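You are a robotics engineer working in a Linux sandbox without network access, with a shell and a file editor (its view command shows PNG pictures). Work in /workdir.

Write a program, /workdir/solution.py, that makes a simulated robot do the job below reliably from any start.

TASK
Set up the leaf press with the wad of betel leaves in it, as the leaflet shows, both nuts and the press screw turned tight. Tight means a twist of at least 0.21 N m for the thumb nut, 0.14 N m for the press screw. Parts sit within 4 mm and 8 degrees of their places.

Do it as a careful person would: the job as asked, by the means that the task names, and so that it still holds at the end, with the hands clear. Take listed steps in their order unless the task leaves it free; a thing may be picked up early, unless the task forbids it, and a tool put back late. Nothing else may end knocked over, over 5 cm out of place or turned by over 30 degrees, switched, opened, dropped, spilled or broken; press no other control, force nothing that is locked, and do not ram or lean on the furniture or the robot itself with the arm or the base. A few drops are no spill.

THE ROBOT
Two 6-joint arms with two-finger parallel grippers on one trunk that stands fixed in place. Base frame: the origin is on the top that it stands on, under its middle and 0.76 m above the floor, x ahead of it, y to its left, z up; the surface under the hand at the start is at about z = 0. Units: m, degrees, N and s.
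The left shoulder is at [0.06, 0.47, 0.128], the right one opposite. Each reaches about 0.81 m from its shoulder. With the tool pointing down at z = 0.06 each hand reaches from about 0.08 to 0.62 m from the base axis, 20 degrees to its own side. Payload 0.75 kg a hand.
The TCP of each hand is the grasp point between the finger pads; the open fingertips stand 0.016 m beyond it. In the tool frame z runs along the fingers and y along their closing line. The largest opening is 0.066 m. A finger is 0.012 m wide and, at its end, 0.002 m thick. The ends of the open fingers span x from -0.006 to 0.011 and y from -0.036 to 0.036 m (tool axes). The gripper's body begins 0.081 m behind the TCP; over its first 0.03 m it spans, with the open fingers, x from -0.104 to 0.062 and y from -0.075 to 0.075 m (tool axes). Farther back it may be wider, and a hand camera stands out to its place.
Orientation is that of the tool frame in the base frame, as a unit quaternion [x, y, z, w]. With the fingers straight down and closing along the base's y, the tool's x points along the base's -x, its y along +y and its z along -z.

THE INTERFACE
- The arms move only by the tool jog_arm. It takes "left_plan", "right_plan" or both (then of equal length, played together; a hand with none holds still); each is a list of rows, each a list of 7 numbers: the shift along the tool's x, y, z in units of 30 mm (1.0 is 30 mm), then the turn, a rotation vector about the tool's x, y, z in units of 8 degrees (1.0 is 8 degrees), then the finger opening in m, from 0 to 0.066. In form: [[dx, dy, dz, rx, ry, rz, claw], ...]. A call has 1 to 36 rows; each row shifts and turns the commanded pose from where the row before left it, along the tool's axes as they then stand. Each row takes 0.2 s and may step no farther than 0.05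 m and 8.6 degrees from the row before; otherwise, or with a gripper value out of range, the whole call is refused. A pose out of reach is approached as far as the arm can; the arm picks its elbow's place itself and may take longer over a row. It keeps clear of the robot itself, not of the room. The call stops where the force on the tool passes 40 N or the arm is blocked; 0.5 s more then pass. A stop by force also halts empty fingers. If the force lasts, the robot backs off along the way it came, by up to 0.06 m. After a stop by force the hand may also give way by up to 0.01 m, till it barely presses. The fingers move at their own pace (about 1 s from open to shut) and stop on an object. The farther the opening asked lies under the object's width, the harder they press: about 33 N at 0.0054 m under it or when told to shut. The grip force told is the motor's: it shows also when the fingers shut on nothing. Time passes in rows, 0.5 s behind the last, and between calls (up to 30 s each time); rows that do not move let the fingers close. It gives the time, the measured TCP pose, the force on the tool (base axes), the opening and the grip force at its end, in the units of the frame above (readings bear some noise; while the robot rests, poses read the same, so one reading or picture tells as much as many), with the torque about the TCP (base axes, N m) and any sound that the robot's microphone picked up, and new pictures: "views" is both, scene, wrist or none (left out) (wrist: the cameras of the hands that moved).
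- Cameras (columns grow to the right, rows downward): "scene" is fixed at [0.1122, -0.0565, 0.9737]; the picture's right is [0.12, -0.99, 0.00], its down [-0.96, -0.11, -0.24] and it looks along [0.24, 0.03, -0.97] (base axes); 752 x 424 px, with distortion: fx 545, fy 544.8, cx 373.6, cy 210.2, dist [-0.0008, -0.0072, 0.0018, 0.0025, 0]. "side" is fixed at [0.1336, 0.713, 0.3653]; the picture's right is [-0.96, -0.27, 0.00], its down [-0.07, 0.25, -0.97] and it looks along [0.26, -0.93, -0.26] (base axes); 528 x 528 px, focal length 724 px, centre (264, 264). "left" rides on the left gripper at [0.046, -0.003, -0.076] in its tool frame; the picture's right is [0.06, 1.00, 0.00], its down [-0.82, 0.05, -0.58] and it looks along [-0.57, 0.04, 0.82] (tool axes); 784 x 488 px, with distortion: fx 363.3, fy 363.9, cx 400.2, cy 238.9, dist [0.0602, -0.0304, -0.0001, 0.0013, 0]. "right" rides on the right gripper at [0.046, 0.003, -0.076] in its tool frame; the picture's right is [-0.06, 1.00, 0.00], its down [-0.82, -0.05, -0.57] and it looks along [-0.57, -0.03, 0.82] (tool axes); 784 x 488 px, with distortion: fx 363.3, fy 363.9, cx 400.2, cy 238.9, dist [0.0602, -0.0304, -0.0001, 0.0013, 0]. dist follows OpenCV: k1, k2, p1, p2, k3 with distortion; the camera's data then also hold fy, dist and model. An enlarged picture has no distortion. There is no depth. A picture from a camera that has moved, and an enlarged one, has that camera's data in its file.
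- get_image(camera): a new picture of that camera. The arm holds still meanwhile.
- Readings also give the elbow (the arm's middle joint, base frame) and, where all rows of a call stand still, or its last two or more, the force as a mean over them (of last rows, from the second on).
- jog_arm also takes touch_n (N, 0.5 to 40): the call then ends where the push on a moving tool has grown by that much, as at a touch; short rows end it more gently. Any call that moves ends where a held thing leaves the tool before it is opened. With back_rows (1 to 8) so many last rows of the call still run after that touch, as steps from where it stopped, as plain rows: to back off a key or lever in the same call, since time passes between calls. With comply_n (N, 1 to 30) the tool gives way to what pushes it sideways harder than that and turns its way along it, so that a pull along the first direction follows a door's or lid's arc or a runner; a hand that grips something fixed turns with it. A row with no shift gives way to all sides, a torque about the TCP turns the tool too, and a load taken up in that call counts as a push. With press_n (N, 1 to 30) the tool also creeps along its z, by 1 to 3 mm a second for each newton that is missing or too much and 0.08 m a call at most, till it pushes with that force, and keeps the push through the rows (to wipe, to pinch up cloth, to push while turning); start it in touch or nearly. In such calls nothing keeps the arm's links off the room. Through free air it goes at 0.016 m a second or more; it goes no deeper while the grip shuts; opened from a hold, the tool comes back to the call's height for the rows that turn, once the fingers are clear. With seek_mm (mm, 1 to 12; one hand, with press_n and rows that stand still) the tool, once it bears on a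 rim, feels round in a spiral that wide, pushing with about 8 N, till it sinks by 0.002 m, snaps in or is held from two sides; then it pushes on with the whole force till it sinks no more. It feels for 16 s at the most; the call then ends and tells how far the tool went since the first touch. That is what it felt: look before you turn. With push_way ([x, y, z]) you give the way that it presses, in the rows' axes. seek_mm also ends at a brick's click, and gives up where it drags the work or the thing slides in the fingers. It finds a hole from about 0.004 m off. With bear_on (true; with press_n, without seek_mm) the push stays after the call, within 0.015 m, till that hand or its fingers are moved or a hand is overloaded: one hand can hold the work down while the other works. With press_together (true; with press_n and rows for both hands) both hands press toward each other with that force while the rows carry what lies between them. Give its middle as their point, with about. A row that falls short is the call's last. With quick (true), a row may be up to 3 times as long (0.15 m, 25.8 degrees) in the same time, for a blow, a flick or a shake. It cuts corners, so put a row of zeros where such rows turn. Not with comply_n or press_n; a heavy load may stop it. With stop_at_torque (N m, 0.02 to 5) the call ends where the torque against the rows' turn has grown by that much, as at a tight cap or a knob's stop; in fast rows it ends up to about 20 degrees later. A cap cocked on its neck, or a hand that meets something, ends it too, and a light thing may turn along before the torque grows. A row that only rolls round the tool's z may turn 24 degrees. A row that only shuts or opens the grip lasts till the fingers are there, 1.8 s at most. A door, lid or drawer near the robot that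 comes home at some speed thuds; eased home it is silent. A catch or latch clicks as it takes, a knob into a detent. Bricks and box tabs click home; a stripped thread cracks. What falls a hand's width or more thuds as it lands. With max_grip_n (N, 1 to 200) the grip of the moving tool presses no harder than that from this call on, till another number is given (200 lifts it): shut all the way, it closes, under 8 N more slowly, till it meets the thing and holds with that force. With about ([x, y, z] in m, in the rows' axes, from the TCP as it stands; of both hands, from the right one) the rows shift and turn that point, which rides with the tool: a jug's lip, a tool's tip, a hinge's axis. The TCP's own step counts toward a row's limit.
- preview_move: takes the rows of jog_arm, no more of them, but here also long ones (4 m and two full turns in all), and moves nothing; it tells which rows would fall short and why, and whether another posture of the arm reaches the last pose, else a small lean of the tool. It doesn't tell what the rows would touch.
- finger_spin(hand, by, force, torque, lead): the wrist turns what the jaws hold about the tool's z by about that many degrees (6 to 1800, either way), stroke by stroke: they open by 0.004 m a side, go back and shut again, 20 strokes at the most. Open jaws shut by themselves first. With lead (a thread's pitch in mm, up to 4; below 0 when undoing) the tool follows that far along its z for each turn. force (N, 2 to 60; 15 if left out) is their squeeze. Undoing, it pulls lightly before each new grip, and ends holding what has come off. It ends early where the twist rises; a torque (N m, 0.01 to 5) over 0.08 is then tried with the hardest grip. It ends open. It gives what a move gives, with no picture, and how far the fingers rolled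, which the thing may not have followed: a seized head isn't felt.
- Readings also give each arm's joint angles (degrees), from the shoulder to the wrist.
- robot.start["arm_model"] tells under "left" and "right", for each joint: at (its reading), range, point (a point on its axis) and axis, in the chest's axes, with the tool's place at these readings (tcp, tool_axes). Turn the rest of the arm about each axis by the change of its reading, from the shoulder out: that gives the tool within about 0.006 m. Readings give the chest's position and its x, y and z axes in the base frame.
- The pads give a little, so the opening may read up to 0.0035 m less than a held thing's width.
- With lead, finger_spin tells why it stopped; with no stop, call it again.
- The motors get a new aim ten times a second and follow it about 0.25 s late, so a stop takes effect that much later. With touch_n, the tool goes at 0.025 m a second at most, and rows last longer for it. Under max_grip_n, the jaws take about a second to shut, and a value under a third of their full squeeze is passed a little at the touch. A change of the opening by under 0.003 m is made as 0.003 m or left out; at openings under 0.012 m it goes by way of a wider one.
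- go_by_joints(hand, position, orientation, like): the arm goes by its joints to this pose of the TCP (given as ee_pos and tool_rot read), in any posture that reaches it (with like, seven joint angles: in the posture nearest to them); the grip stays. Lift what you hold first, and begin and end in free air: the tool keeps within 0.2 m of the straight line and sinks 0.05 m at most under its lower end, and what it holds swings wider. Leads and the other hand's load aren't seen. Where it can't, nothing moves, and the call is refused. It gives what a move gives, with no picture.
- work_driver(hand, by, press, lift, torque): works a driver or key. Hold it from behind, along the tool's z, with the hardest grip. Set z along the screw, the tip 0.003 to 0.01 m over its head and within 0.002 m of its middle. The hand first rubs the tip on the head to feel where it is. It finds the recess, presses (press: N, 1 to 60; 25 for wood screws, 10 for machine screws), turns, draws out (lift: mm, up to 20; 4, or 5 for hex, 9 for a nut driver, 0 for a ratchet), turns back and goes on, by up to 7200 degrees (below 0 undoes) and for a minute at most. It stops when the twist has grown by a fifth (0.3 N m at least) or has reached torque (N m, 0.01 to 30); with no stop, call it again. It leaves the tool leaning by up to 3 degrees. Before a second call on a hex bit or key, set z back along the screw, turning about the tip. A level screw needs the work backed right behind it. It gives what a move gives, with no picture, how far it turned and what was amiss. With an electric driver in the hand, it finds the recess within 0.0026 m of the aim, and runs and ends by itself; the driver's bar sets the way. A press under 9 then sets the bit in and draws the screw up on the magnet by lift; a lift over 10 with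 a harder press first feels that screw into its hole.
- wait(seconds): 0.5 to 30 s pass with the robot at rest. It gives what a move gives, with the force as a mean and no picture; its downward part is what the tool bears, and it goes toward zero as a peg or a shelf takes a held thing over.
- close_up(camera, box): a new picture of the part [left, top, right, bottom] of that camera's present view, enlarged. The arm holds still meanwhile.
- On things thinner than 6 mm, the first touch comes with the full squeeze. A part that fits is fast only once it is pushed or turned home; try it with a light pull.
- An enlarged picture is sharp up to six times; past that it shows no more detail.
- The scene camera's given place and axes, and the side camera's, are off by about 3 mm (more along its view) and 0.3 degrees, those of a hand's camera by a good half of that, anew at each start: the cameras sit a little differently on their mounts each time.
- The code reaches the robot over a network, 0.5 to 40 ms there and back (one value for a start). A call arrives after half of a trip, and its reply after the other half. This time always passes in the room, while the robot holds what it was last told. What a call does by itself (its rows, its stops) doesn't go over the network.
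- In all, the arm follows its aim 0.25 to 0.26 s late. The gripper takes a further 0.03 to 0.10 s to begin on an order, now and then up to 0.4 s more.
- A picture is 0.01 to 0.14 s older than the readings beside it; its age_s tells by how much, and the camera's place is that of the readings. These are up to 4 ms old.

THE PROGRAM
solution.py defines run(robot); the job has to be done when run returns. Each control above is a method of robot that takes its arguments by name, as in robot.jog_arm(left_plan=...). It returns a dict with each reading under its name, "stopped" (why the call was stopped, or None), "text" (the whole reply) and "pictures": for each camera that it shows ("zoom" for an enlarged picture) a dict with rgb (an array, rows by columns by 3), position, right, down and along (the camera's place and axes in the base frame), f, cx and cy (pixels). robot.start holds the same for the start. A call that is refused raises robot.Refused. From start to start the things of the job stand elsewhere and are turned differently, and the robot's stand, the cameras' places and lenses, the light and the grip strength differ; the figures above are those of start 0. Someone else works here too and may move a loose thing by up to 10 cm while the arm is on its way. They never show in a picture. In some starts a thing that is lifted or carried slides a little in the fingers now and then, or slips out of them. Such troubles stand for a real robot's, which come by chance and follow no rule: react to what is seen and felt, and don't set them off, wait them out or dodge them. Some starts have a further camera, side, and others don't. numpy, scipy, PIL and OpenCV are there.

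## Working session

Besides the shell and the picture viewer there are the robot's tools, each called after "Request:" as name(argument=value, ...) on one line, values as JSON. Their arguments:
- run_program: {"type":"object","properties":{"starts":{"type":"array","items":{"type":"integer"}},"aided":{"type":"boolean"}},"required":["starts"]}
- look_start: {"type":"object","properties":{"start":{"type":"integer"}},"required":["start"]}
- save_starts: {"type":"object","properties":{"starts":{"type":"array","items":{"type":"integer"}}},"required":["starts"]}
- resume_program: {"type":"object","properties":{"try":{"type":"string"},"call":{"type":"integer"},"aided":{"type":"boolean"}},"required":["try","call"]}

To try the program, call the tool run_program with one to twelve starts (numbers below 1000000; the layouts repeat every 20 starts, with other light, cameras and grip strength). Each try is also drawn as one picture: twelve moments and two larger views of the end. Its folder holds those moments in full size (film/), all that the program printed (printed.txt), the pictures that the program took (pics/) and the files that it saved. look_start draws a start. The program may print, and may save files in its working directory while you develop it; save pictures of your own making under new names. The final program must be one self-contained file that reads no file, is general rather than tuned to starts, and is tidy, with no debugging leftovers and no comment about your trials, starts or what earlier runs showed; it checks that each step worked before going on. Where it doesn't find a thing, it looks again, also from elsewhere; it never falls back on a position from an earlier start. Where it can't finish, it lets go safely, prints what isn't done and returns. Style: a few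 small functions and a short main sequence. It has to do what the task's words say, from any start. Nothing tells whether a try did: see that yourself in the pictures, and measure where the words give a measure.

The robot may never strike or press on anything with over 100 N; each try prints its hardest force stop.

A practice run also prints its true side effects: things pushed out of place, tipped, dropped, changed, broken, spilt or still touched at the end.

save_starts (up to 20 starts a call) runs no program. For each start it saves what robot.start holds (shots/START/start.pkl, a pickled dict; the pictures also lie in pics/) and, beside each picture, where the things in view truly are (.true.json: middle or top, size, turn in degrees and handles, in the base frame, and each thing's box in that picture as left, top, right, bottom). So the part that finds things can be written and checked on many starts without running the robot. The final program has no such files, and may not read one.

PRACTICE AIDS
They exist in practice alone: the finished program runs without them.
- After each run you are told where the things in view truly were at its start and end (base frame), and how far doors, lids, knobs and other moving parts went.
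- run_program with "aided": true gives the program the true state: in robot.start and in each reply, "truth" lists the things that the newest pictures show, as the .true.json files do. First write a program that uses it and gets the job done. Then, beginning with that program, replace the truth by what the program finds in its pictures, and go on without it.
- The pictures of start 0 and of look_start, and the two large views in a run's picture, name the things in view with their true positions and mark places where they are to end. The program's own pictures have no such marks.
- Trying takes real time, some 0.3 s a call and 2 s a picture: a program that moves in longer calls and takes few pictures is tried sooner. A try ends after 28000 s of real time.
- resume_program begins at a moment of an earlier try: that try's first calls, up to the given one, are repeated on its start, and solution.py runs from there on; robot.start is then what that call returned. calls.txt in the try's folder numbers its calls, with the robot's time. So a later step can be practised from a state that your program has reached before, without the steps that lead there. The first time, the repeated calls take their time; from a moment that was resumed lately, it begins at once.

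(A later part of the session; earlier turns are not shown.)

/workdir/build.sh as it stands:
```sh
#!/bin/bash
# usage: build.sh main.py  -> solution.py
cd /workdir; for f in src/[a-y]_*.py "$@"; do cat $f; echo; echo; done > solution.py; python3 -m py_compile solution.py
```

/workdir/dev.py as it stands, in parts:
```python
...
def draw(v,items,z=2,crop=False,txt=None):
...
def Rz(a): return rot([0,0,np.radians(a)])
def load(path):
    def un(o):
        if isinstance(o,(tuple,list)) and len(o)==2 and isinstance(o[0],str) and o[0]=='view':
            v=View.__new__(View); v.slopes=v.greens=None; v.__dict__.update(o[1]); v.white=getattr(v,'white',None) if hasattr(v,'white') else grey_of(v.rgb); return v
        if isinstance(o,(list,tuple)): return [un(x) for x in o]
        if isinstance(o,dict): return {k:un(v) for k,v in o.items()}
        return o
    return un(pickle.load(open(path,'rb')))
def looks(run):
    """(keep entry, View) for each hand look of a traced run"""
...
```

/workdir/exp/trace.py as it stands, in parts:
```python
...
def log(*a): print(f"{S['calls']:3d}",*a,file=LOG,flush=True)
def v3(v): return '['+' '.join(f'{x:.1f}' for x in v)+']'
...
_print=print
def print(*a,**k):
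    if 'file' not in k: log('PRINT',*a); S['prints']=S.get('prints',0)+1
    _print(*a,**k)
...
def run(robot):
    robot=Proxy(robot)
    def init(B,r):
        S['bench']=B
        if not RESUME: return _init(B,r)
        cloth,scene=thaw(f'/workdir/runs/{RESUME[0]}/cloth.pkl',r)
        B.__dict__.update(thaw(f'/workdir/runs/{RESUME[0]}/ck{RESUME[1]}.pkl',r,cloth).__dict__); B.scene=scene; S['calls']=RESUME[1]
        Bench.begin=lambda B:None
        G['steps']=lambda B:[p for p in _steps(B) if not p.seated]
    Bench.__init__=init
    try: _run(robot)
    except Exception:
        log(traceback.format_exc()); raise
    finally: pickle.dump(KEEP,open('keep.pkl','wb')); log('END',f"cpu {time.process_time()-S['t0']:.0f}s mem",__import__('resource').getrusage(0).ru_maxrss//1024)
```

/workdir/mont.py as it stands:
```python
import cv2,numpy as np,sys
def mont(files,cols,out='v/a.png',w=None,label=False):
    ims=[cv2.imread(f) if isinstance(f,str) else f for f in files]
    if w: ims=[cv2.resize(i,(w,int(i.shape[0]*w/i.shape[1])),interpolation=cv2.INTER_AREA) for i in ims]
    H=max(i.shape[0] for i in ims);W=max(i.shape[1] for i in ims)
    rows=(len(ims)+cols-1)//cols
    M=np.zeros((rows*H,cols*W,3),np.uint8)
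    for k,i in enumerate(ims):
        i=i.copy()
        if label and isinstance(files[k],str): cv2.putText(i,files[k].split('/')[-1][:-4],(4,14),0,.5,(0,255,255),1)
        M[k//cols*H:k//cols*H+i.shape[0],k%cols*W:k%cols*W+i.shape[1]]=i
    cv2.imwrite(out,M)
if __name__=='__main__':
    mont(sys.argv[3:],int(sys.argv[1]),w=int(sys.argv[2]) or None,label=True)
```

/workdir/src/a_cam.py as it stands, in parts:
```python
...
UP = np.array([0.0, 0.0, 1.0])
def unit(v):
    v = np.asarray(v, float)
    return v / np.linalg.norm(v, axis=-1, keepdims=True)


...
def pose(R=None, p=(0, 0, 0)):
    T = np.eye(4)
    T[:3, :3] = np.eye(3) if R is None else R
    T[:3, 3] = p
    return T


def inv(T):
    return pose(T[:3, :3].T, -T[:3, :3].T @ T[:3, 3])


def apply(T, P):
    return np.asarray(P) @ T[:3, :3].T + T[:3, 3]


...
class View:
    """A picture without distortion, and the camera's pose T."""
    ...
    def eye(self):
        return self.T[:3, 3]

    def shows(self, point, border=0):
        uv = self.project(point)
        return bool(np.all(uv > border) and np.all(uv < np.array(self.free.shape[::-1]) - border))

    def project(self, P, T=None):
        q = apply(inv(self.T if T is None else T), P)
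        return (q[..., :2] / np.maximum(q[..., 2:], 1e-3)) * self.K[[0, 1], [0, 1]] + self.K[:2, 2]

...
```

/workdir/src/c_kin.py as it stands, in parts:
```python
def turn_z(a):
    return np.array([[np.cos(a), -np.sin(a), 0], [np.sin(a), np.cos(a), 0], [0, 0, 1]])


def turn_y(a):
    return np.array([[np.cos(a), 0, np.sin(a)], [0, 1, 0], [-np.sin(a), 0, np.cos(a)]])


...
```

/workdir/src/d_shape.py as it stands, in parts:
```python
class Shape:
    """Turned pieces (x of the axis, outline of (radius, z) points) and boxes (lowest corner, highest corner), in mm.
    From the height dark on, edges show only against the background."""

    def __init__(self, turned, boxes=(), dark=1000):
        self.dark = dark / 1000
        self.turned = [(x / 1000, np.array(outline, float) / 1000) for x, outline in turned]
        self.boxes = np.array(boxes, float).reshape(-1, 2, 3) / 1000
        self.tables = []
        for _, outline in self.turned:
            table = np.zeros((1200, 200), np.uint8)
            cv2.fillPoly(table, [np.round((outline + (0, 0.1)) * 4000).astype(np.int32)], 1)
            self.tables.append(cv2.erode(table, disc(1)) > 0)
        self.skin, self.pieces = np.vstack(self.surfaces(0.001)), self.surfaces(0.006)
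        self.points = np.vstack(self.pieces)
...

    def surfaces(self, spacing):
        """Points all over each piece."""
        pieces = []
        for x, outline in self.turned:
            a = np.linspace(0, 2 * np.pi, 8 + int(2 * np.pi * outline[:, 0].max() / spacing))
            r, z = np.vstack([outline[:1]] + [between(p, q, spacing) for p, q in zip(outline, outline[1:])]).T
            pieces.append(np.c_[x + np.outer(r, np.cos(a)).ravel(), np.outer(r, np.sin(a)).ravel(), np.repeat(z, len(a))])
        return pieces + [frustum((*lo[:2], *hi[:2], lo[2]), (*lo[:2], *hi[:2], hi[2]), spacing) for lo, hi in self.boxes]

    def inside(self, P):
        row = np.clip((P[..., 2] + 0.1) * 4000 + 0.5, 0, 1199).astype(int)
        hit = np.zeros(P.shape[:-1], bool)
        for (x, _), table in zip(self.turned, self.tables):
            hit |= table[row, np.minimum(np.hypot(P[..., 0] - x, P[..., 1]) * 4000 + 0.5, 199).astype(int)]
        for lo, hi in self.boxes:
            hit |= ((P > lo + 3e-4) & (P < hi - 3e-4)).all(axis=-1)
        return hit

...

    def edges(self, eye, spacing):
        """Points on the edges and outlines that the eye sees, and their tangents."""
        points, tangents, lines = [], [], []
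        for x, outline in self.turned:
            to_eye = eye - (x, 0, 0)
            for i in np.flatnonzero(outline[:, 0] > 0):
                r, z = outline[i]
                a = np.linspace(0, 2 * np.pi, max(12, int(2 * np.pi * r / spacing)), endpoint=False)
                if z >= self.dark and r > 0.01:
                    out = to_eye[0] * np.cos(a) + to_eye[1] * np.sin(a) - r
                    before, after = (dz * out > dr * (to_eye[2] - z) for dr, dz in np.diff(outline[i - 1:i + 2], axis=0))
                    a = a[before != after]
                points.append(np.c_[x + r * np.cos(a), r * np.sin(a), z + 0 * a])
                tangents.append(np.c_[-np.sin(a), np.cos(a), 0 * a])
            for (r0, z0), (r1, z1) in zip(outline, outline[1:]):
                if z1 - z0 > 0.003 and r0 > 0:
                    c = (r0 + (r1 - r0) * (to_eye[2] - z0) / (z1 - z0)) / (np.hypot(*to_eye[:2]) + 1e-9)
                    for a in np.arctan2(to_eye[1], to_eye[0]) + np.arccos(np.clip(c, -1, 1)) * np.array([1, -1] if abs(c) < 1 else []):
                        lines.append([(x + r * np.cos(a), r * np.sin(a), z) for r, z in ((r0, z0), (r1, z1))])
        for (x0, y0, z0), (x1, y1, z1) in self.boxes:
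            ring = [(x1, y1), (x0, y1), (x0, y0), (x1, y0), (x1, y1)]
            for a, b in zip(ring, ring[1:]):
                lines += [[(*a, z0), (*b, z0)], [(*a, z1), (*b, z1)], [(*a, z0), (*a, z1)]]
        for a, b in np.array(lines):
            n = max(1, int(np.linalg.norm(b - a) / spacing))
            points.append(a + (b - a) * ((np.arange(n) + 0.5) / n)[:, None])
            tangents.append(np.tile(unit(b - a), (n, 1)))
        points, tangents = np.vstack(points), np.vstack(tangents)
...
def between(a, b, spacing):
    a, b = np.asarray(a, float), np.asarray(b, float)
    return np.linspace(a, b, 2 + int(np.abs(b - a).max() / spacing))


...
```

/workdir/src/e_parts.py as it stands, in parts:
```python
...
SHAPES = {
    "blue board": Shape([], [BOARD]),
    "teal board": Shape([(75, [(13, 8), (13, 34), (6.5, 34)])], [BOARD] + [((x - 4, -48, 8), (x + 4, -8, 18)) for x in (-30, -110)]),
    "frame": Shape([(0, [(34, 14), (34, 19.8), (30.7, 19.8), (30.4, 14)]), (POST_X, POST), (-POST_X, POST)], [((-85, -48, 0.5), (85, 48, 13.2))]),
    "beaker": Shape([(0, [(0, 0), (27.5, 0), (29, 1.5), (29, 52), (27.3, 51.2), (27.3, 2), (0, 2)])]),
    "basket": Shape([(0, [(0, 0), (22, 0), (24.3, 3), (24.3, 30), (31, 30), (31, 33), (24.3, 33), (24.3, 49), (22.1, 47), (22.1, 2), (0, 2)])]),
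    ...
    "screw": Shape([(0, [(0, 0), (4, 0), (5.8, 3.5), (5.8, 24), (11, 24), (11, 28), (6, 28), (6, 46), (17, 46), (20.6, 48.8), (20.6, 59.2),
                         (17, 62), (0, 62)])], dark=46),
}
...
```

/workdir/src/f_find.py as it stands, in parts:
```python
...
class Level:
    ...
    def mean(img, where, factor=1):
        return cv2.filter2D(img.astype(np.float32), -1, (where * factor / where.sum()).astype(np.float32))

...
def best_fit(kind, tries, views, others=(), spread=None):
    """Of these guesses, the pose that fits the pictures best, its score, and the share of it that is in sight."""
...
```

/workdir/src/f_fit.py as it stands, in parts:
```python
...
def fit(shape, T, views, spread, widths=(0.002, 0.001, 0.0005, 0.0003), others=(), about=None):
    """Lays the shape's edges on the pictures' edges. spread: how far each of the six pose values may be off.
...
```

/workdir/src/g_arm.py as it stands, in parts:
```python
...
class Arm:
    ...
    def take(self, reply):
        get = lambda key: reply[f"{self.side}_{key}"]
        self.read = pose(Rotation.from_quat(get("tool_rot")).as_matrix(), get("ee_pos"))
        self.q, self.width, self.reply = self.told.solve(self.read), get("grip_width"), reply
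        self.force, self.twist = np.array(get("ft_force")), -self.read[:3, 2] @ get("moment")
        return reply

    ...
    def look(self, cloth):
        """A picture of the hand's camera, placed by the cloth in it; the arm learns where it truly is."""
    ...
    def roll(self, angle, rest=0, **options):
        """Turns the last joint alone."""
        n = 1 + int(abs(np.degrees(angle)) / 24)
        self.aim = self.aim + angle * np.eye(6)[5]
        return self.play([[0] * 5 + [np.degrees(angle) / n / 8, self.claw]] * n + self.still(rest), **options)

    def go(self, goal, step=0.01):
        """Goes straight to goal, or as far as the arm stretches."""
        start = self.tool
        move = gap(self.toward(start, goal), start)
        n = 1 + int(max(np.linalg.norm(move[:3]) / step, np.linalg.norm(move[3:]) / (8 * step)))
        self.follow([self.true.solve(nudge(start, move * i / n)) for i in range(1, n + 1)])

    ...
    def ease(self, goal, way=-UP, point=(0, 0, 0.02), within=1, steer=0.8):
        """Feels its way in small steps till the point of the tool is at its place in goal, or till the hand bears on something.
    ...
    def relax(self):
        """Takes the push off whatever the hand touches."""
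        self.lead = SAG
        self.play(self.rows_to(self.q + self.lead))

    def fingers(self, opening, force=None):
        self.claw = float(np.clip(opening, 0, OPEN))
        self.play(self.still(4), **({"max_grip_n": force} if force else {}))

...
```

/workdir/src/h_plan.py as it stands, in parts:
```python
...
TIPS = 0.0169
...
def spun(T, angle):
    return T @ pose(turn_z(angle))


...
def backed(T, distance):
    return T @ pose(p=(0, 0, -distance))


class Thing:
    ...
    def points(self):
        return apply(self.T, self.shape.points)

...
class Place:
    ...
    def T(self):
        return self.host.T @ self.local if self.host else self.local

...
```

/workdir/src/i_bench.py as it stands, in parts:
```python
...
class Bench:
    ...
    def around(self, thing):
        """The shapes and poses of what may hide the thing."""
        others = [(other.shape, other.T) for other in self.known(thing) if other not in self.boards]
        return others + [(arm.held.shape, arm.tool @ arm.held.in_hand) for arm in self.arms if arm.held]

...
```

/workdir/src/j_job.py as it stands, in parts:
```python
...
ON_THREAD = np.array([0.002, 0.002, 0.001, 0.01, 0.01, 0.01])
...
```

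View /workdir/v/a.png

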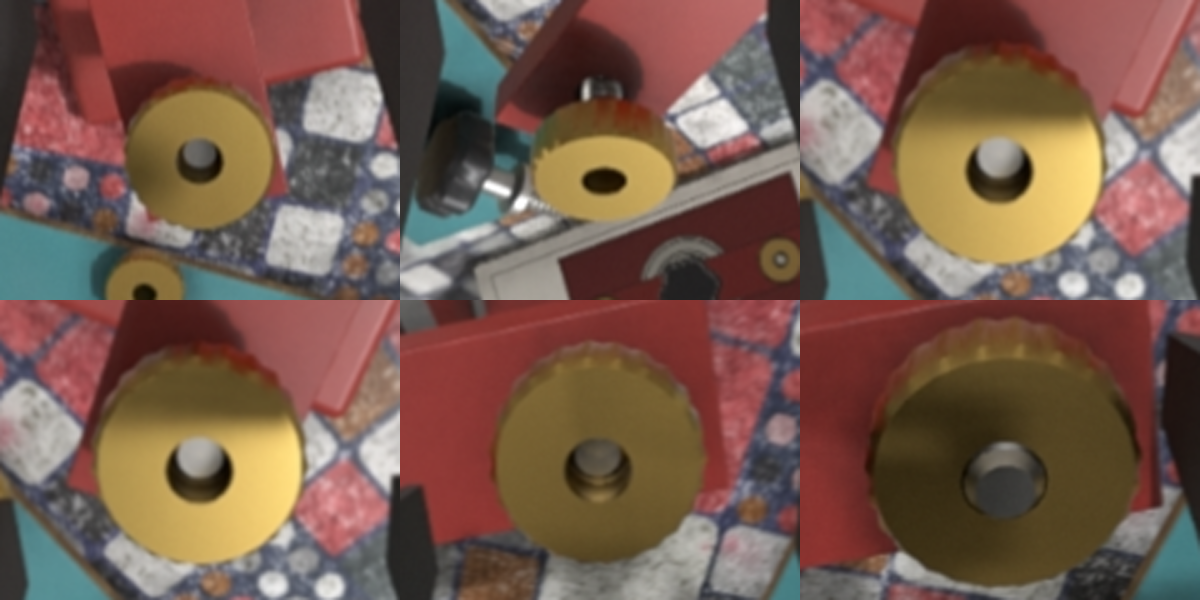

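```bash
cd /workdir; python3 - <<'E'
import re
p='exp/trace.py'; s=open(p).read()
s=s.replace("    except Exception:\n        log(traceback.format_exc()); raise","    except SystemError: log('DEV CAP'); _print('dev cap')\n    except Exception:\n        log(traceback.format_exc()); raise")
open(p,'w').write(s)
E
cat > exp/w1.py <<'E'
RESUME=('023_start25',247)
def mount(bench,part):
    S['part']=part
    arm=bench.busy; arm.take(arm.robot.start); arm.aim=arm.q; arm.lead=np.zeros(6); arm.claw=0
    part.T=pose(p=(part.T[0,3]-.001,part.T[1,3]-.001,part.T[2,3]-.0065))
    arm.fingers(.041)
    R0=arm.tool[:3,:3]; j0=arm.q[5]
    for x,depth,ph in [(0,10,0),(0,10,20),(0,12.5,0),(0,12.5,20),(-3,12.5,0),(-3,12.5,20),(-3,10,0),(-3,10,20),(0,7,0),(0,7,20)]:
        arm.roll(np.radians(ph)-arm.q[5],rest=1)
        view=arm.look(bench.cloth)
        part.T=best_fit('nut',[part.T],[view],bench.around(part),ON_THREAD)[0]
        R=R0@turn_z(arm.q[5]-j0)
        tool=pose(R,apply(part.T,UP*.014))@pose(p=(x/1000,0,depth/1000-TIPS))
        log('VARIANT',x,depth,ph)
        arm.go(backed(tool,.005))
        arm.ease(tool,way=tool[:3,2],within=.001)
        arm.relax()
        out=[]
        if ph==0 and x==0:
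            for i in range(3):
                arm.roll(np.radians(1.5),rest=2); out.append(f'{arm.twist:.2f}')
            log('FREE',*out); out=[]
        arm.fingers(0,200); T0=arm.tool
        for i in range(7):
            arm.roll(np.radians(1.8),rest=2); out.append(f'{arm.twist:.2f}/{arm.width*1000:.1f}')
        log('RESULT',x,depth,ph,*out,v3((arm.tool-T0)[:3,3]*1000))
        arm.relax(); arm.fingers(.041)
    raise SystemError
E
./build.sh exp/trace.py exp/w1.py
```

```text
(no output)
```

Request:
resume_program(try="023_start25", call=326, aided=true)

```text
start 25: the program ran to its end; ended at 609 s after 176 calls; force stops 0; side effects: none; picture: runs/024_start25/film.png
truly, at the start (base frame, m): leaf press frame middle [0.287, 0.01, 0.072], turned -64.0 degrees; juice beaker middle [0.132, 0.206, 0.032], turned -82.0 degrees; strainer basket middle [0.28, 0.2, 0.033], turned -90.0 degrees; betel leaf wad middle [0.211, 0.195, 0.017], turned -138.0 degrees; piston middle [0.44, 0.164, 0.03], turned -1.0 degrees; crossbar middle [0.236, -0.205, 0.025], turned -5.0 degrees; thumb nut middle [0.196, -0.143, 0.015], turned -95.0 degrees; thumb nut middle [0.312, -0.139, 0.015], turned 158.0 degrees; press screw middle [0.427, -0.166, 0.029], turned 20.0 degrees; crossbar board middle [0.308, -0.183, 0.017], turned -95.0 degrees; strainer board middle [0.305, 0.2, 0.004], turned -90.0 degrees; steel cup of fennel seeds middle [0.33, -0.3, 0.02], turned -90.0 degrees; steel cup of rock sugar middle [0.42, -0.305, 0.02], turned -90.0 degrees; leaflet middle [0.593, -0.03, 0.133], turned -90.0 degrees; fresh betel leaf middle [0.347, 0.366, 0.005], its own corners [[0.309, 0.405, 0.005], [0.295, 0.356, 0.006], [0.352, 0.34, 0.005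], [0.366, 0.387, 0.004]], 100% lying open; steel cup of cardamom pods middle [0.365, -0.385, 0.02], turned -90.0 degrees
truly, at the end (base frame, m): leaf press frame middle [0.287, 0.01, 0.072], turned -64.0 degrees; juice beaker middle [0.288, 0.01, 0.042], turned -50.0 degrees; strainer basket middle [0.289, 0.011, 0.063], turned -114.0 degrees; betel leaf wad middle [0.288, 0.01, 0.051], turned -115.0 degrees; piston middle [0.29, 0.011, 0.082], turned -9.0 degrees; crossbar middle [0.287, 0.01, 0.124], turned -65.0 degrees; thumb nut middle [0.314, -0.046, 0.134], turned -155.0 degrees; thumb nut middle [0.312, -0.139, 0.015], turned 158.0 degrees; press screw middle [0.426, -0.164, 0.029], turned 110.0 degrees; crossbar board middle [0.308, -0.183, 0.017], turned -94.0 degrees; fresh betel leaf middle [0.271, 0.405, 0.005], its own corners [[0.247, 0.348, 0.004], [0.305, 0.354, 0.005], [0.275, 0.47, 0.004], [0.271, 0.47, 0.004]], 100% lying open; leaflet middle [0.593, -0.03, 0.133], turned -90.0 degrees; steel thali middle [0.32, 0.41, 0.012], turned -90.0 degrees; fresh betel leaf middle [0.349, 0.444, 0.005], its own corners [[0.291, 0.461, 0.004], [0.306, 0.402, 0.006], [0.362, 0.412, 0.005], [0.345, 0.479, 0.004]], 100% lying open; steel cup of fennel seeds middle [0.33, -0.3, 0.02], turned -90.0 degrees; strainer board middle [0.305, 0.2, 0.004], turned -90.0 degrees
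dev cap
```

```bash
cd /workdir; grep "RESULT\|FREE" runs/024_start25/log.txt | cut -c1-200; grep "look" runs/024_start25/log.txt | sed 's/learnt \[[^|]*|/|/' | cut -c1-100
```

```text
256 FREE 0.09 0.10 0.07
264 RESULT 0 10 0 0.36/25.4 0.30/25.7 0.37/25.7 0.33/26.1 0.34/26.1 0.31/26.4 0.30/26.4 [-1.0 -0.2 -0.2]
280 RESULT 0 10 20 0.26/27.1 0.22/27.1 0.21/27.1 0.20/27.1 0.13/27.1 0.08/27.1 0.07/26.7 [-0.9 0.3 0.1]
290 FREE 0.11 0.11 0.08
298 RESULT 0 12.5 0 0.32/25.4 0.35/25.4 0.37/25.7 0.27/25.7 0.37/25.7 0.39/26.1 0.33/26.1 [-1.2 -0.8 0.3]
314 RESULT 0 12.5 20 0.28/27.1 0.26/27.1 0.21/27.1 0.24/27.1 0.15/27.1 0.18/27.1 0.19/27.1 [-0.5 0.0 -0.0]
331 RESULT -3 12.5 0 0.14/25.4 0.23/25.1 0.40/25.1 0.42/25.4 0.46/25.4 0.56/25.4 0.56/25.4 [-0.2 -1.1 -0.3]
352 RESULT -3 12.5 20 0.34/26.7 0.32/26.7 0.29/27.1 0.30/27.1 0.25/27.1 0.21/27.1 0.19/27.1 [0.5 0.1 0.0]
367 RESULT -3 10 0 0.04/25.7 -0.04/25.7 -0.00/25.1 0.15/25.1 0.34/25.1 0.41/25.1 0.40/25.4 [-0.5 -0.9 0.2]
388 RESULT -3 10 20 0.28/26.7 0.31/27.1 0.29/27.1 0.25/27.1 0.24/27.1 0.28/27.1 0.15/27.1 [0.2 -0.2 0.1]
398 FREE 0.09 0.09 0.12
406 RESULT 0 7 0 0.14/25.1 0.18/25.1 0.29/25.1 0.33/25.1 0.38/25.4 0.36/25.4 0.38/25.7 [-0.8 -0.5 0.4]
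421 RESULT 0 7 20 0.34/26.1 0.30/26.4 0.39/26.4 0.32/26.4 0.29/26.4 0.22/26.4 0.23/26.1 [-2.6 -0.3 0.0]
250   look r mount | nut [314, -46, 134] y-145 t0; nut [312, -139, 15] y158 t0
268   look r mount | nut [314, -46, 134] y-147 t0; nut [312, -139, 15] y158 t0
284   look r mount | nut [314, -46, 134] y-147 t0; nut [312, -139, 15] y158 t0
302   look r mount | nut [314, -46, 134] y-149 t0; nut [312, -139, 15] y158 t0
318   look r mount | nut [314, -46, 134] y-149 t0; nut [312, -139, 15] y158 t0
335   look r mount | nut [314, -46, 134] y-153 t0; nut [312, -139, 15] y158 t0
356   look r mount | nut [314, -46, 134] y-153 t0; nut [312, -139, 15] y158 t0
371   look r mount | nut [314, -46, 134] y-154 t0; nut [312, -139, 15] y158 t0
392   look r mount | nut [314, -46, 134] y-154 t0; nut [312, -139, 15] y158 t0
410   look r mount | nut [314, -46, 134] y-154 t0; nut [312, -139, 15] y158 t0
```

```bash
cd /workdir
W=200 ./lg 023_start24 562 625 | grep -v "travel\|confirm teal" | sed 's/learnt \[[^|]*|/|/' | cut -c1-170 | head -50
```

```text
562   look r move | frame [259, -41, 72] y-58 t0; nut [292, -93, 134] y-14 t0; nut [226, 12, 134] y50 t0
562    fit sits nut 0.53/0.95 [-0.3 0.0 0.0][0.5 0.2 -0.1] 
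562  sits nut True
562 === MOUNT screw t 0 cpu 126s
564   look r look_at | screw [389, -273, 29] y-103 t90
566   look r look_at | screw [389, -273, 29] y-103 t90
566  inspect screw 0.37 0.37 0.37 0.37 best [355.3 -268.7 28.6] t90 y-37 lost: []
566  route screw right lean 75 h49 SEAT 0.2s
568   look r approach | screw [389, -273, 29] y-103 t90
568    fit approach screw 0.36/1.00 [1.2 0.1 0.7][-0.1 -0.5 -1.1] 
575   ease left -0.6 [-0.2 -0.4 0.7][-0.1 0.1 -0.2] 28.3/0.4/3 20.8/1.1/3 16.1/1.5/2 10.6/0.4/2 5.2/0.4/4 1.1/0.2/3 -0.6/0.5/3
577   fingers clasp 0 -> 40.6 32.3 [-0.3 1.1 0.3][0.4 -0.0 0.4]
578   look r check_hand NOT | screw [389, -273, 29] y-103 t90
578    fit check_hand screw 0.37/0.83 [0.6 0.6 -0.0][-0.1 -0.5 -0.9] 
579  route screw right lean 75 h45 SEAT 0.0s
581   look r check_hand | screw [257, -44, 189] y-142 t1
581    fit check_hand screw 0.28/0.84 [-0.7 0.1 0.6][-0.2 -0.1 -0.6] loose
581    fit check_hand screw 0.30/0.83 [-0.0 0.1 0.0][-0.0 0.1 -0.2] 
581    fit confirm crossbar 0.47/0.53 [-0.2 -1.5 -0.0][0.0 -0.0 -0.2] 
584   ease left 0.5 [-1.0 0.4 -0.5][-0.4 0.2 0.5] 8.6/2.1/2 4.2/0.9/2 0.5/1.1/2
585   look r check_hand | screw [260, -42, 174] y-143 t1
585    fit check_hand screw 0.25/0.84 [-0.8 0.0 0.3][-0.1 -0.9 -0.3] loose
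585    fit check_hand screw 0.26/0.83 [-0.3 -0.0 -0.0][0.0 -0.3 0.0] 
588   ease left -1.2 [-0.0 -0.1 1.2][0.1 -0.1 0.0] 4.1/0.9/2 1.0/0.6/2 -1.2/0.1/1
592   ease left -0.8 [0.1 -0.0 0.8][-0.2 0.2 0.1] 6.6/1.4/3 2.1/0.5/3 1.3/0.4/3 -0.8/0.2/2
594   fingers let_go 51 -> 50.7 0.0 [0.1 -0.3 0.4][0.1 0.0 -0.1]
597   look r look_at | screw [259, -42, 148] y-147 t0
599   look r look_at | screw [259, -42, 148] y-147 t0
599  inspect screw 0.21 0.19 0.18 0.17 best [248.2 -7.7 71.6] t172 y180 lost: ['screw']
607    search survey frame 0.61 0.13 0.10 0.09 best [258.2 -43.2 -0.0] t0 y122 
607  survey sightings frame [259, -41, 72] y-58 t0; beaker [258, -42, 42] y132 t0; basket [258, -42, 63] y87 t0; wad [258, -42, 51] y-108 t0; piston [258, -42, 82] y15 t0
607    search sightings screw 0.18 0.16 0.15 0.15 best [110.9 -34.8 20.2] t72 y2 
609   look r look_at | screw [259, -42, 148] y-147 t0
611   look r look_at | screw [259, -42, 148] y-147 t0
611    fit confirm frame 0.33/0.34 [-1.1 0.1 0.0][-0.0 0.0 0.4] 
611  inspect screw 0.10 0.09 0.09 0.09 best [197.1 -106.1 26.1] t84 y114 lost: ['screw']
613   look r look_at | screw [259, -42, 148] y-147 t0
615   look r look_at | screw [259, -42, 148] y-147 t0
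615  inspect screw 0.21 0.17 0.16 0.12 best [240.7 -64.9 69.0] t165 y179 lost: ['screw']
615    search sightings screw 0.33 0.19 0.19 0.17 best [259.8 -479.1 21.7] t74 y11 
617   look r look_at | screw [259, -42, 148] y-147 t0
619   look r look_at | screw [259, -42, 148] y-147 t0
619  inspect screw 0.14 0.13 0.13 0.11 best [384.9 -463.9 23.9] t91 y4 lost: ['screw']
619    search sightings screw 0.33 0.19 0.19 0.17 best [259.8 -479.1 21.7] t74 y11 
621   look r look_at | screw [259, -42, 148] y-147 t0
623   look r look_at | screw [259, -42, 148] y-147 t0
623  inspect screw 0.15 0.13 0.12 0.11 best [382.2 -466.7 19.2] t87 y178 lost: ['screw']
623    search sightings screw 0.33 0.19 0.19 0.17 best [259.8 -479.1 21.7] t74 y11 
625   look r look_at | screw [259, -42, 148] y-147 t0
```

```bash
cd /workdir; W=200 ./lg 023_start21 596 640 | grep -v "travel\|confirm teal" | sed 's/learnt \[[^|]*|/|/' | cut -c1-170 | head -30; cat t_s1.py
```

```text
598   ease left -0.3 [0.1 0.4 0.3][-0.1 -0.3 -0.2] 7.1/0.4/2 2.1/0.7/2 -0.3/0.4/2
600   fingers let_go 51 -> 50.3 0.1 [0.5 -0.4 -0.3][-0.0 0.0 0.2]
603   look l look_at | screw [248, 54, 148] y37 t0
605   look l look_at | screw [248, 54, 148] y37 t0
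605    fit confirm frame 0.48/0.42 [1.5 -1.9 -0.0][0.0 -0.0 0.1] 
605  inspect screw 0.23 0.22 0.21 0.13 best [242.7 59.6 117.5] t3 y83 lost: []
605 === TIGHTEN screw
607   look l approach | screw [248, 54, 148] y37 t0
607    fit approach screw 0.12/1.00 [7.7 -5.2 -8.6][-3.6 -3.2 0.2] 
607 PRINT Trying again: the screw isn't where it was.
609   fingers back_off 67 -> 65.9 0.1 [0.3 0.9 0.0][0.1 -0.1 0.3]
612   look l look_at | screw [248, 54, 148] y37 t0
614   look l look_at | screw [248, 54, 148] y37 t0
614  inspect screw 0.19 0.16 0.16 0.12 best [222.9 42.7 72.0] t165 y179 lost: ['screw']
622    search survey frame 0.49 0.11 0.09 0.09 best [240.8 60.9 -0.0] t0 y84 
622  survey sightings frame [248, 55, 72] y-96 t0; beaker [248, 56, 42] y-114 t0; basket [249, 56, 63] y-33 t0; wad [248, 55, 51] y-59 t0; piston [250, 56, 82] y-16 t0; c
622    search sightings screw 0.26 0.21 0.21 0.20 best [325.6 6.6 31.7] t80 y-90 
624   look r look_at | screw [248, 54, 148] y37 t0
626   look r look_at | screw [248, 54, 148] y37 t0
626    fit confirm frame 0.32/0.33 [-0.7 2.0 -0.0][0.0 -0.0 0.5] 
626  inspect screw 0.12 0.10 0.09 0.09 best [304.0 31.0 25.8] t95 y91 lost: ['screw']
629   look l look_at | screw [248, 54, 148] y37 t0
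631   look l look_at | screw [248, 54, 148] y37 t0
631    fit confirm frame 0.44/0.58 [0.6 -1.9 -0.1][0.0 0.0 -0.6] 
631  inspect screw 0.19 0.16 0.15 0.13 best [227.6 88.2 30.0] t90 y-75 lost: ['screw']
631    search sightings screw 0.19 0.18 0.16 0.16 best [418.6 -264.8 22.8] t90 y-19 
635   look r look_at | screw [248, 54, 148] y37 t0
637   look r look_at | screw [248, 54, 148] y37 t0
637  inspect screw 0.12 0.11 0.11 0.11 best [423.7 -289.5 30.5] t90 y-9 lost: ['screw']
637    search sightings screw 0.19 0.18 0.16 0.16 best [418.6 -264.8 22.8] t90 y-19 
from dev import *
ims=[]
for s in (21,23,24,25,27,28):
    d=load(f'runs/006_start{s}/data.pkl')
    for t,side,v,z,*_ in d['hand']:
        if t['name']=='press screw':
            c=np.array(t['centre']); v.white=grey_of(v.rgb); v.greens=None
            tries=[]
            for dx in (-.006,0,.006):
              for dy in (-.006,0,.006):
                for a in (0,180):
                    R=Rz(t['yaw']+a)@turn_y(np.pi/2); tries.append(pose(R,c+(dx,dy,0)-R[:,2]*.031))
            T,sc,sight=best_fit('screw',tries,[v])
            f=fit(SHAPES['screw'],T,[v],LOOSE,(.0004,))[1]
            print(s,round(sc,2),round(f,2),round(coloured('screw',T,[v]),2),apply(T,UP*.031)*1000,t['centre'])
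            a=draw(v,[(SHAPES['screw'],T)],4,crop=330,txt=f'{s} {sc:.2f}')
            P=v.project(apply(T,SHAPES['screw'].points)); cc=(P.min(0)+P.max(0))/2; h=int((P.max(0)-P.min(0)).max()*.58)+1
            b=cv2.resize(cv2.getRectSubPix(v.rgb[:,:,::-1].copy(),(2*h,2*h),tuple(map(float,cc))),(330,330),interpolation=cv2.INTER_CUBIC)
            ims+=[b,a]
mont(ims[:12],4)
```

```bash
cd /workdir; cat > t_s3.py <<'E'
from dev import *
ims=[]
for run,calls in (('023_start24',(568,581,597,599,613)),('023_start21',(603,605,607))):
  for k,get in looks(run):
    if k['call'] in calls:
        v=get(); 
        cb=[T for kind,T in k['things'] if kind=='crossbar'][0]
        T=cb.copy()
        if k['call']==568: T=[T for kind,T in k['things'] if kind=='screw'][0]
        if k['held']: T=v.T@inv(k['eye'])@k['held'][1]
        P=v.project(apply(T,SHAPES['screw'].points)); cc=(P.min(0)+P.max(0))/2; h=int((P.max(0)-P.min(0)).max()*.62)+1
        b=cv2.resize(cv2.getRectSubPix(v.rgb[:,:,::-1].copy(),(2*h,2*h),tuple(map(float,cc))),(380,380),interpolation=cv2.INTER_CUBIC)
        b=(255*(b/255.)**.6).astype(np.uint8)
        cv2.putText(b,str(k['call']),(3,14),0,.5,(0,255,255),1); ims.append(b)
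mont(ims,4)
E
./py t_s3.py
```

```text
(no output)
```

View /workdir/v/a.png

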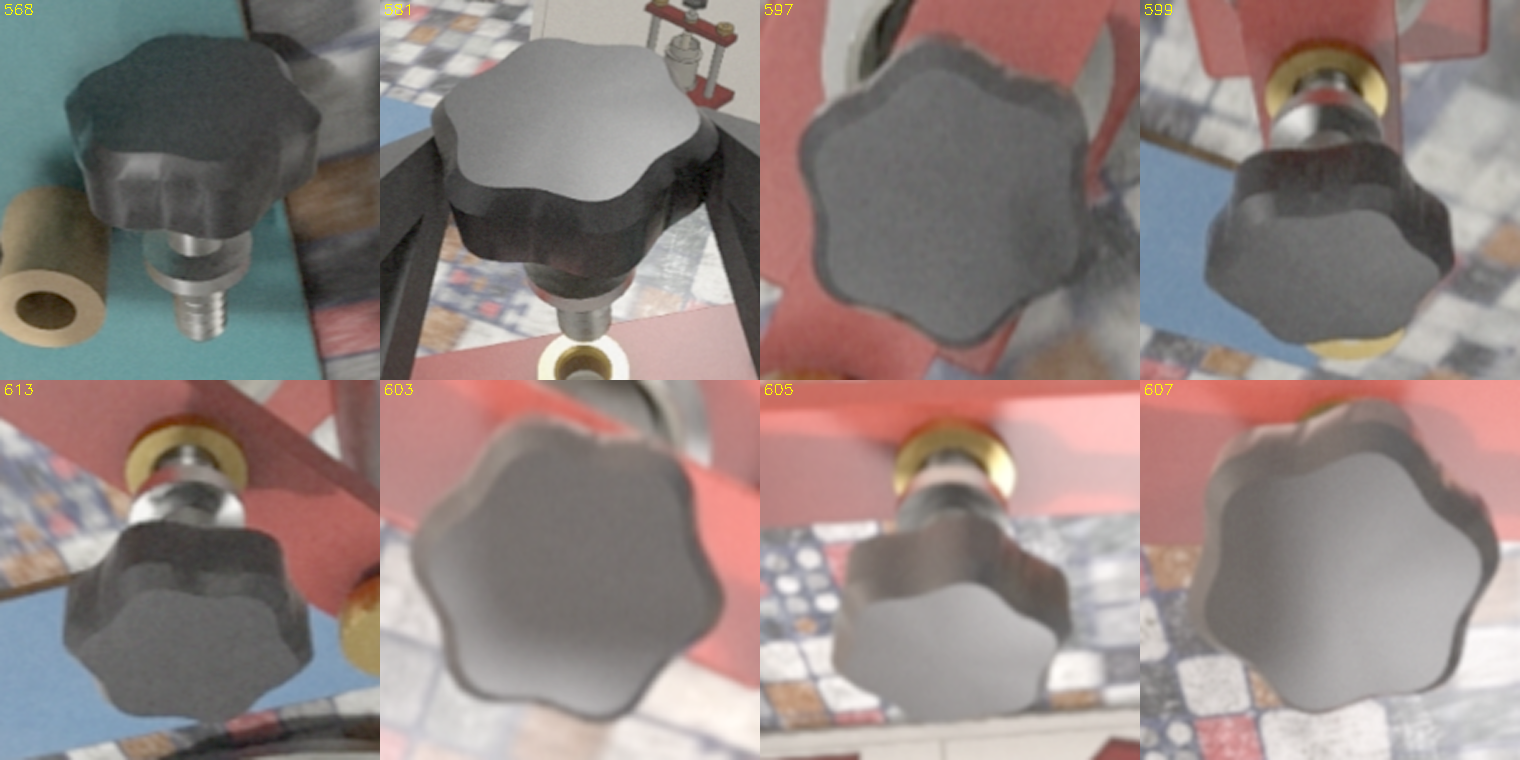

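```bash
cd /workdir; cp -r src /tmp/src_023; python3 - <<'E'
p='src/d_shape.py'; s=open(p).read()
s=s.replace('''    From the height dark on, edges show only against the background."""

    def __init__(self, turned, boxes=(), dark=1000):
        self.dark = dark / 1000
''','''    From the height lobed on, a piece has six lobes. Of a soft shape only the outline shows."""

    def __init__(self, turned, boxes=(), lobed=np.inf, soft=False):
        self.lobed, self.soft = lobed / 1000, soft
''')
s=s.replace('''    def surfaces(self, spacing):''','''    def swell(self, angle, z):
        return 1 + LOBE * np.cos(6 * angle) * (z >= self.lobed)

    def ring(self, x, r, z, angles):
        r = r * self.swell(angles, z)
        return np.c_[x + r * np.cos(angles), r * np.sin(angles), z + 0 * angles]

    def surfaces(self, spacing):''')
s=s.replace('''            r, z = np.vstack([outline[:1]] + [between(p, q, spacing) for p, q in zip(outline, outline[1:])]).T
            pieces.append(np.c_[x + np.outer(r, np.cos(a)).ravel(), np.outer(r, np.sin(a)).ravel(), np.repeat(z, len(a))])
''','''            pieces.append(np.vstack([self.ring(x, r, z, a) for p, q in zip(outline, outline[1:]) for r, z in between(p, q, spacing)]))
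''')
s=s.replace('''            hit |= table[row, np.minimum(np.hypot(P[..., 0] - x, P[..., 1]) * 4000 + 0.5, 199).astype(int)]
''','''            r = np.hypot(P[..., 0] - x, P[..., 1])
            if self.lobed < np.inf:
                r /= self.swell(np.arctan2(P[..., 1], P[..., 0]), P[..., 2])
            hit |= table[row, np.minimum(r * 4000 + 0.5, 199).astype(int)]
''')
old=s[s.index("            to_eye = eye - (x, 0, 0)"):s.index("        for (x0, y0, z0), (x1, y1, z1) in self.boxes:")]
new='''            for i in np.flatnonzero(outline[:, 0] > 0):
                a = np.linspace(0, 2 * np.pi, max(12, int(2 * np.pi * outline[i, 0] / spacing)), endpoint=False)
                if self.soft:
                    a = a[self.facing(x, *outline[i - 1:i + 1], a, eye) * self.facing(x, *outline[i:i + 2], a, eye) < 0]
                points.append(self.ring(x, *outline[i], a))
                tangents.append(unit(self.ring(x, *outline[i], a + 0.001) - points[-1]))
            for low, high in zip(outline, outline[1:]):
                if high[1] - low[1] > 0.003 and low[0] > 0:
                    a = np.linspace(0, 2 * np.pi, 49)
                    f = self.facing(x, low, high, a, eye)
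                    i = np.flatnonzero(f[:-1] * f[1:] < 0)
                    a = a[i] + a[1] * f[i] / (f[i] - f[i + 1])
                    lines += zip(self.ring(x, *low, a), self.ring(x, *high, a))
'''
s=s.replace(old,new)
s=s.replace('''    def edges(self, eye, spacing):''','''    def facing(self, x, low, high, angles, eye):
        """Above zero where the band between two points of an outline faces the eye."""
        at, on = (self.ring(x, *(low + high) / 2, angles + step) for step in (0, 0.001))
        return (np.cross(on - at, self.ring(x, *high, angles) - at) * (eye - at)).sum(axis=1)

    def edges(self, eye, spacing):''')
s="LOBE = 0.065\n\n\n"+s
open(p,'w').write(s)
p='src/e_parts.py'; s=open(p).read()
s=s.replace("dark=0)","soft=True)").replace("dark=46)","lobed=46)")
open(p,'w').write(s)
E
cat > t_s4.py <<'E'
from dev import *
import dev
V=[]
for run,calls in (('023_start24',(564,566,568,581,585,597,599,613,615)),('023_start21',(603,605,607,612,614))):
  for k,get in looks(run):
    if k['call'] in calls:
        v=get(); 
        cb=[T for kind,T in k['things'] if kind=='crossbar'][0]
        T=cb.copy()
        if k['call'] in (564,566,568): T=pose(Rz(-103+180*0)@turn_y(np.pi/2)); T=None
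        if k['held']: T=v.T@inv(k['eye'])@k['held'][1]
        if k['call']==568: L=[T for kind,T in k['things'] if kind=='screw'][0]
        V.append([k['call'],v,T])
for e in V:
    if e[2] is None: e[2]=L
pickle.dump([(c,dict(v.__dict__),T) for c,v,T in V],open('/tmp/sv.pkl','wb'))
E
./py t_s4.py
cat > t_s5.py <<'E'
from dev import *
import dev
V=[]
for c,d,T in pickle.load(open('/tmp/sv.pkl','rb')):
    v=View.__new__(View); v.__dict__.update(d); V.append([c,v,T])
def mk(R,top,ch,lobe,low=46,lowch=2.8):
    dev.LOBE=lobe
    return Shape([(0, [(0, 0), (4, 0), (5.8, 3.5), (5.8, 24), (11, 24), (11, 28), (6, 28), (6, low), (top, low), (R, low+lowch), (R, 62-ch),(top, 62), (0, 62)])], lobed=low)
sh=mk(19.7,17,2.8,.065)
for e in V:
    rs=[fit(sh,spun(e[2],a),[e[1]],np.array([.004,.004,.002,.1,.1,.3]),(.003,.0015,.0008,.0004,.0003)) for a in np.radians([0,15,30,45])]
    e[2]=max(rs,key=lambda r:r[1])[0]; print(e[0],[round(r[1],2) for r in rs])
def score(p):
    sh=mk(*p); return np.mean([fit(sh,T,[v],np.array([.004,.004,.002,.1,.1,.3]),(.0008,.0004,.0003))[1] for c,v,T in V])
p=np.array([19.7,17,2.8,.065,46,2.8]); st=np.array([.4,.4,.5,.008,.5,.5]); b=score(p)
for it in range(4):
    for i in range(6):
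        for s in (1,-1):
            while True:
                q=p.copy(); q[i]+=s*st[i]; c=score(q)
                if c>b: p,b=q,c
                else: break
    st*=.6; print(p,p[3],b)
sh=mk(*p)
mont([draw(v,[(sh,fit(sh,T,[v],np.array([.004,.004,.002,.1,.1,.3]),(.0008,.0004,.0003))[0])],4,crop=380,txt=str(c)) for c,v,T in V[1:13]],4)
E
./py t_s5.py
```

```text
Traceback (most recent call last):
  File "/workdir/t_s4.py", line 1, in <module>
    from dev import *
  File "/workdir/dev.py", line 2, in <module>
    for f in sorted(glob.glob('/workdir/src/[a-y]_*.py')): exec(compile(open(f).read(),f,'exec'))
                                                           ~~~~^^^^^^^^^^^^^^^^^^^^^^^^^^^^^^^^^^
  File "/workdir/src/e_parts.py", line 12, in <module>
    "crossbar": Shape([(0, [(12, 11), (12, 14), (7.6, 14)]), (POST_X, [(4.8, 11)]), (-POST_X, [(4.8, 11)])], [((-80, -15, 0), (80, 15, 11))]),
                ~~~~~^^^^^^^^^^^^^^^^^^^^^^^^^^^^^^^^^^^^^^^^^^^^^^^^^^^^^^^^^^^^^^^^^^^^^^^^^^^^^^^^^^^^^^^^^^^^^^^^^^^^^^^^^^^^^^^^^^^^^^^^
  File "/workdir/src/d_shape.py", line 17, in __init__
    self.skin, self.pieces = np.vstack(self.surfaces(0.001)), self.surfaces(0.006)
                                       ~~~~~~~~~~~~~^^^^^^^
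  File "/workdir/src/d_shape.py", line 33, in surfaces
    pieces.append(np.vstack([self.ring(x, r, z, a) for p, q in zip(outline, outline[1:]) for r, z in between(p, q, spacing)]))
                  ~~~~~~~~~^^^^^^^^^^^^^^^^^^^^^^^^^^^^^^^^^^^^^^^^^^^^^^^^^^^^^^^^^^^^^^^^^^^^^^^^^^^^^^^^^^^^^^^^^^^^^^^^^^
ValueError: need at least one array to concatenate
Traceback (most recent call last):
  File "/workdir/t_s5.py", line 1, in <module>
    from dev import *
  File "/workdir/dev.py", line 2, in <module>
    for f in sorted(glob.glob('/workdir/src/[a-y]_*.py')): exec(compile(open(f).read(),f,'exec'))
                                                           ~~~~^^^^^^^^^^^^^^^^^^^^^^^^^^^^^^^^^^
  File "/workdir/src/e_parts.py", line 12, in <module>
    "crossbar": Shape([(0, [(12, 11), (12, 14), (7.6, 14)]), (POST_X, [(4.8, 11)]), (-POST_X, [(4.8, 11)])], [((-80, -15, 0), (80, 15, 11))]),
                ~~~~~^^^^^^^^^^^^^^^^^^^^^^^^^^^^^^^^^^^^^^^^^^^^^^^^^^^^^^^^^^^^^^^^^^^^^^^^^^^^^^^^^^^^^^^^^^^^^^^^^^^^^^^^^^^^^^^^^^^^^^^^
  File "/workdir/src/d_shape.py", line 17, in __init__
    self.skin, self.pieces = np.vstack(self.surfaces(0.001)), self.surfaces(0.006)
                                       ~~~~~~~~~~~~~^^^^^^^
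  File "/workdir/src/d_shape.py", line 33, in surfaces
    pieces.append(np.vstack([self.ring(x, r, z, a) for p, q in zip(outline, outline[1:]) for r, z in between(p, q, spacing)]))
                  ~~~~~~~~~^^^^^^^^^^^^^^^^^^^^^^^^^^^^^^^^^^^^^^^^^^^^^^^^^^^^^^^^^^^^^^^^^^^^^^^^^^^^^^^^^^^^^^^^^^^^^^^^^^
ValueError: need at least one array to concatenate
```

View /workdir/v/a.png

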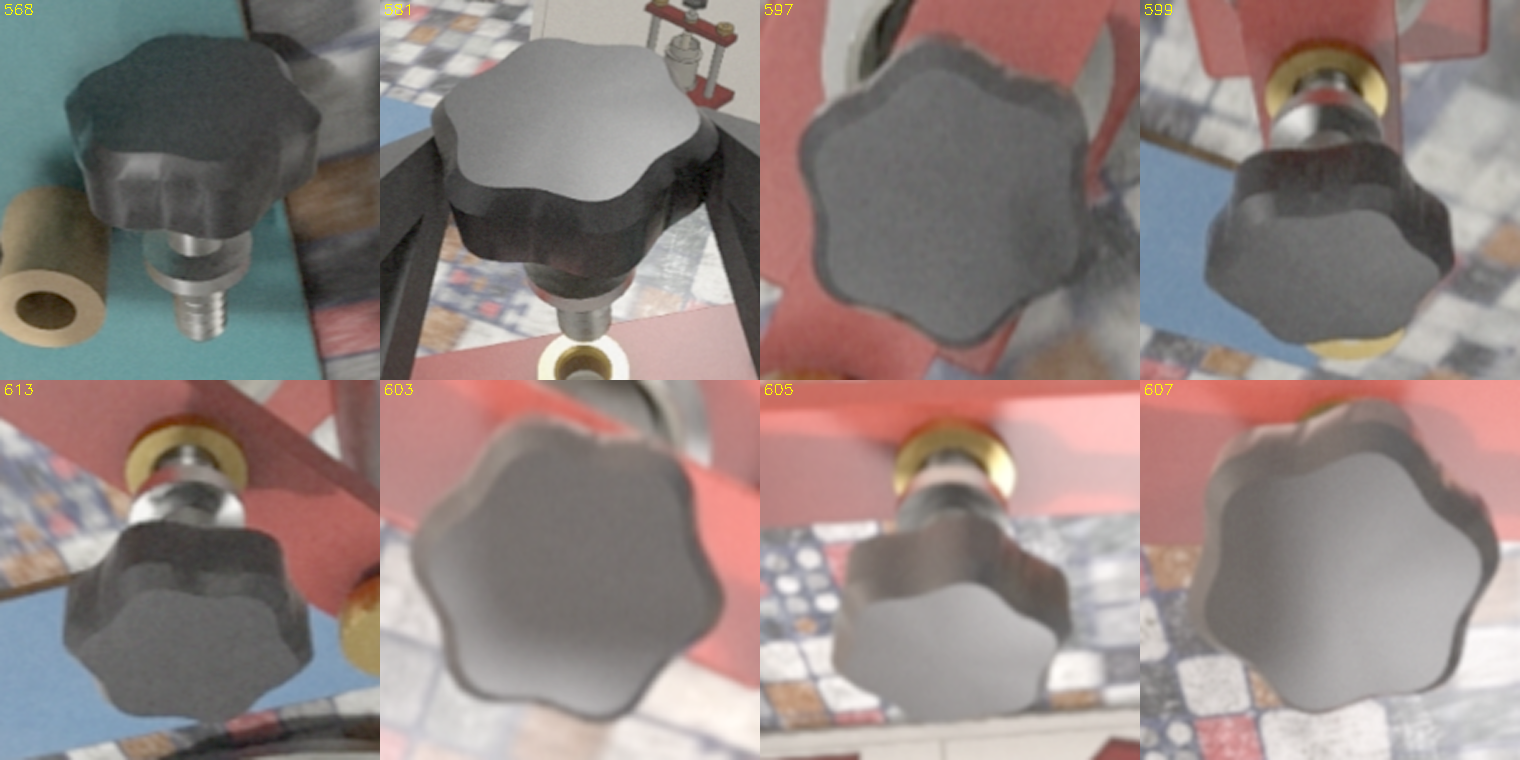

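```bash
cd /workdir; python3 - <<'E'
p='src/d_shape.py'; s=open(p).read()
s=s.replace('''            pieces.append(np.vstack([self.ring(x, r, z, a) for p, q in zip(outline, outline[1:]) for r, z in between(p, q, spacing)]))
''','''            steps = np.vstack([outline[:1]] + [between(p, q, spacing) for p, q in zip(outline, outline[1:])])
            pieces.append(np.vstack([self.ring(x, r, z, a) for r, z in steps]))
''')
open(p,'w').write(s)
E
./py t_s4.py && ./py t_s5.py
```

```text
564 [np.float64(0.42), np.float64(0.42), np.float64(0.39), np.float64(0.28)]
566 [np.float64(0.4), np.float64(0.41), np.float64(0.4), np.float64(0.28)]
568 [np.float64(0.44), np.float64(0.45), np.float64(0.45), np.float64(0.25)]
581 [np.float64(0.55), np.float64(0.56), np.float64(0.55), np.float64(0.35)]
585 [np.float64(0.53), np.float64(0.53), np.float64(0.53), np.float64(0.26)]
597 [np.float64(0.17), np.float64(0.59), np.float64(0.58), np.float64(0.58)]
599 [np.float64(0.24), np.float64(0.51), np.float64(0.52), np.float64(0.52)]
613 [np.float64(0.51), np.float64(0.51), np.float64(0.51), np.float64(0.51)]
615 [np.float64(0.2), np.float64(0.52), np.float64(0.51), np.float64(0.52)]
603 [np.float64(0.62), np.float64(0.62), np.float64(0.62), np.float64(0.24)]
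605 [np.float64(0.41), np.float64(0.42), np.float64(0.42), np.float64(0.23)]
607 [np.float64(0.58), np.float64(0.58), np.float64(0.58), np.float64(0.24)]
612 [np.float64(0.54), np.float64(0.54), np.float64(0.54), np.float64(0.37)]
614 [np.float64(0.52), np.float64(0.52), np.float64(0.52), np.float64(0.49)]
[ 19.70  17.00   3.30   0.07  46.00   2.80] 0.07300000000000001 0.5366428946777926
[ 19.70  17.00   3.00   0.07  46.00   3.10] 0.07300000000000001 0.5401042343276293
[ 19.84  17.29   3.00   0.07  45.82   3.10] 0.07300000000000001 0.5461031652949828
[ 20.02  17.37   3.11   0.07  45.82   3.10] 0.07127200000000002 0.556042947351484
```

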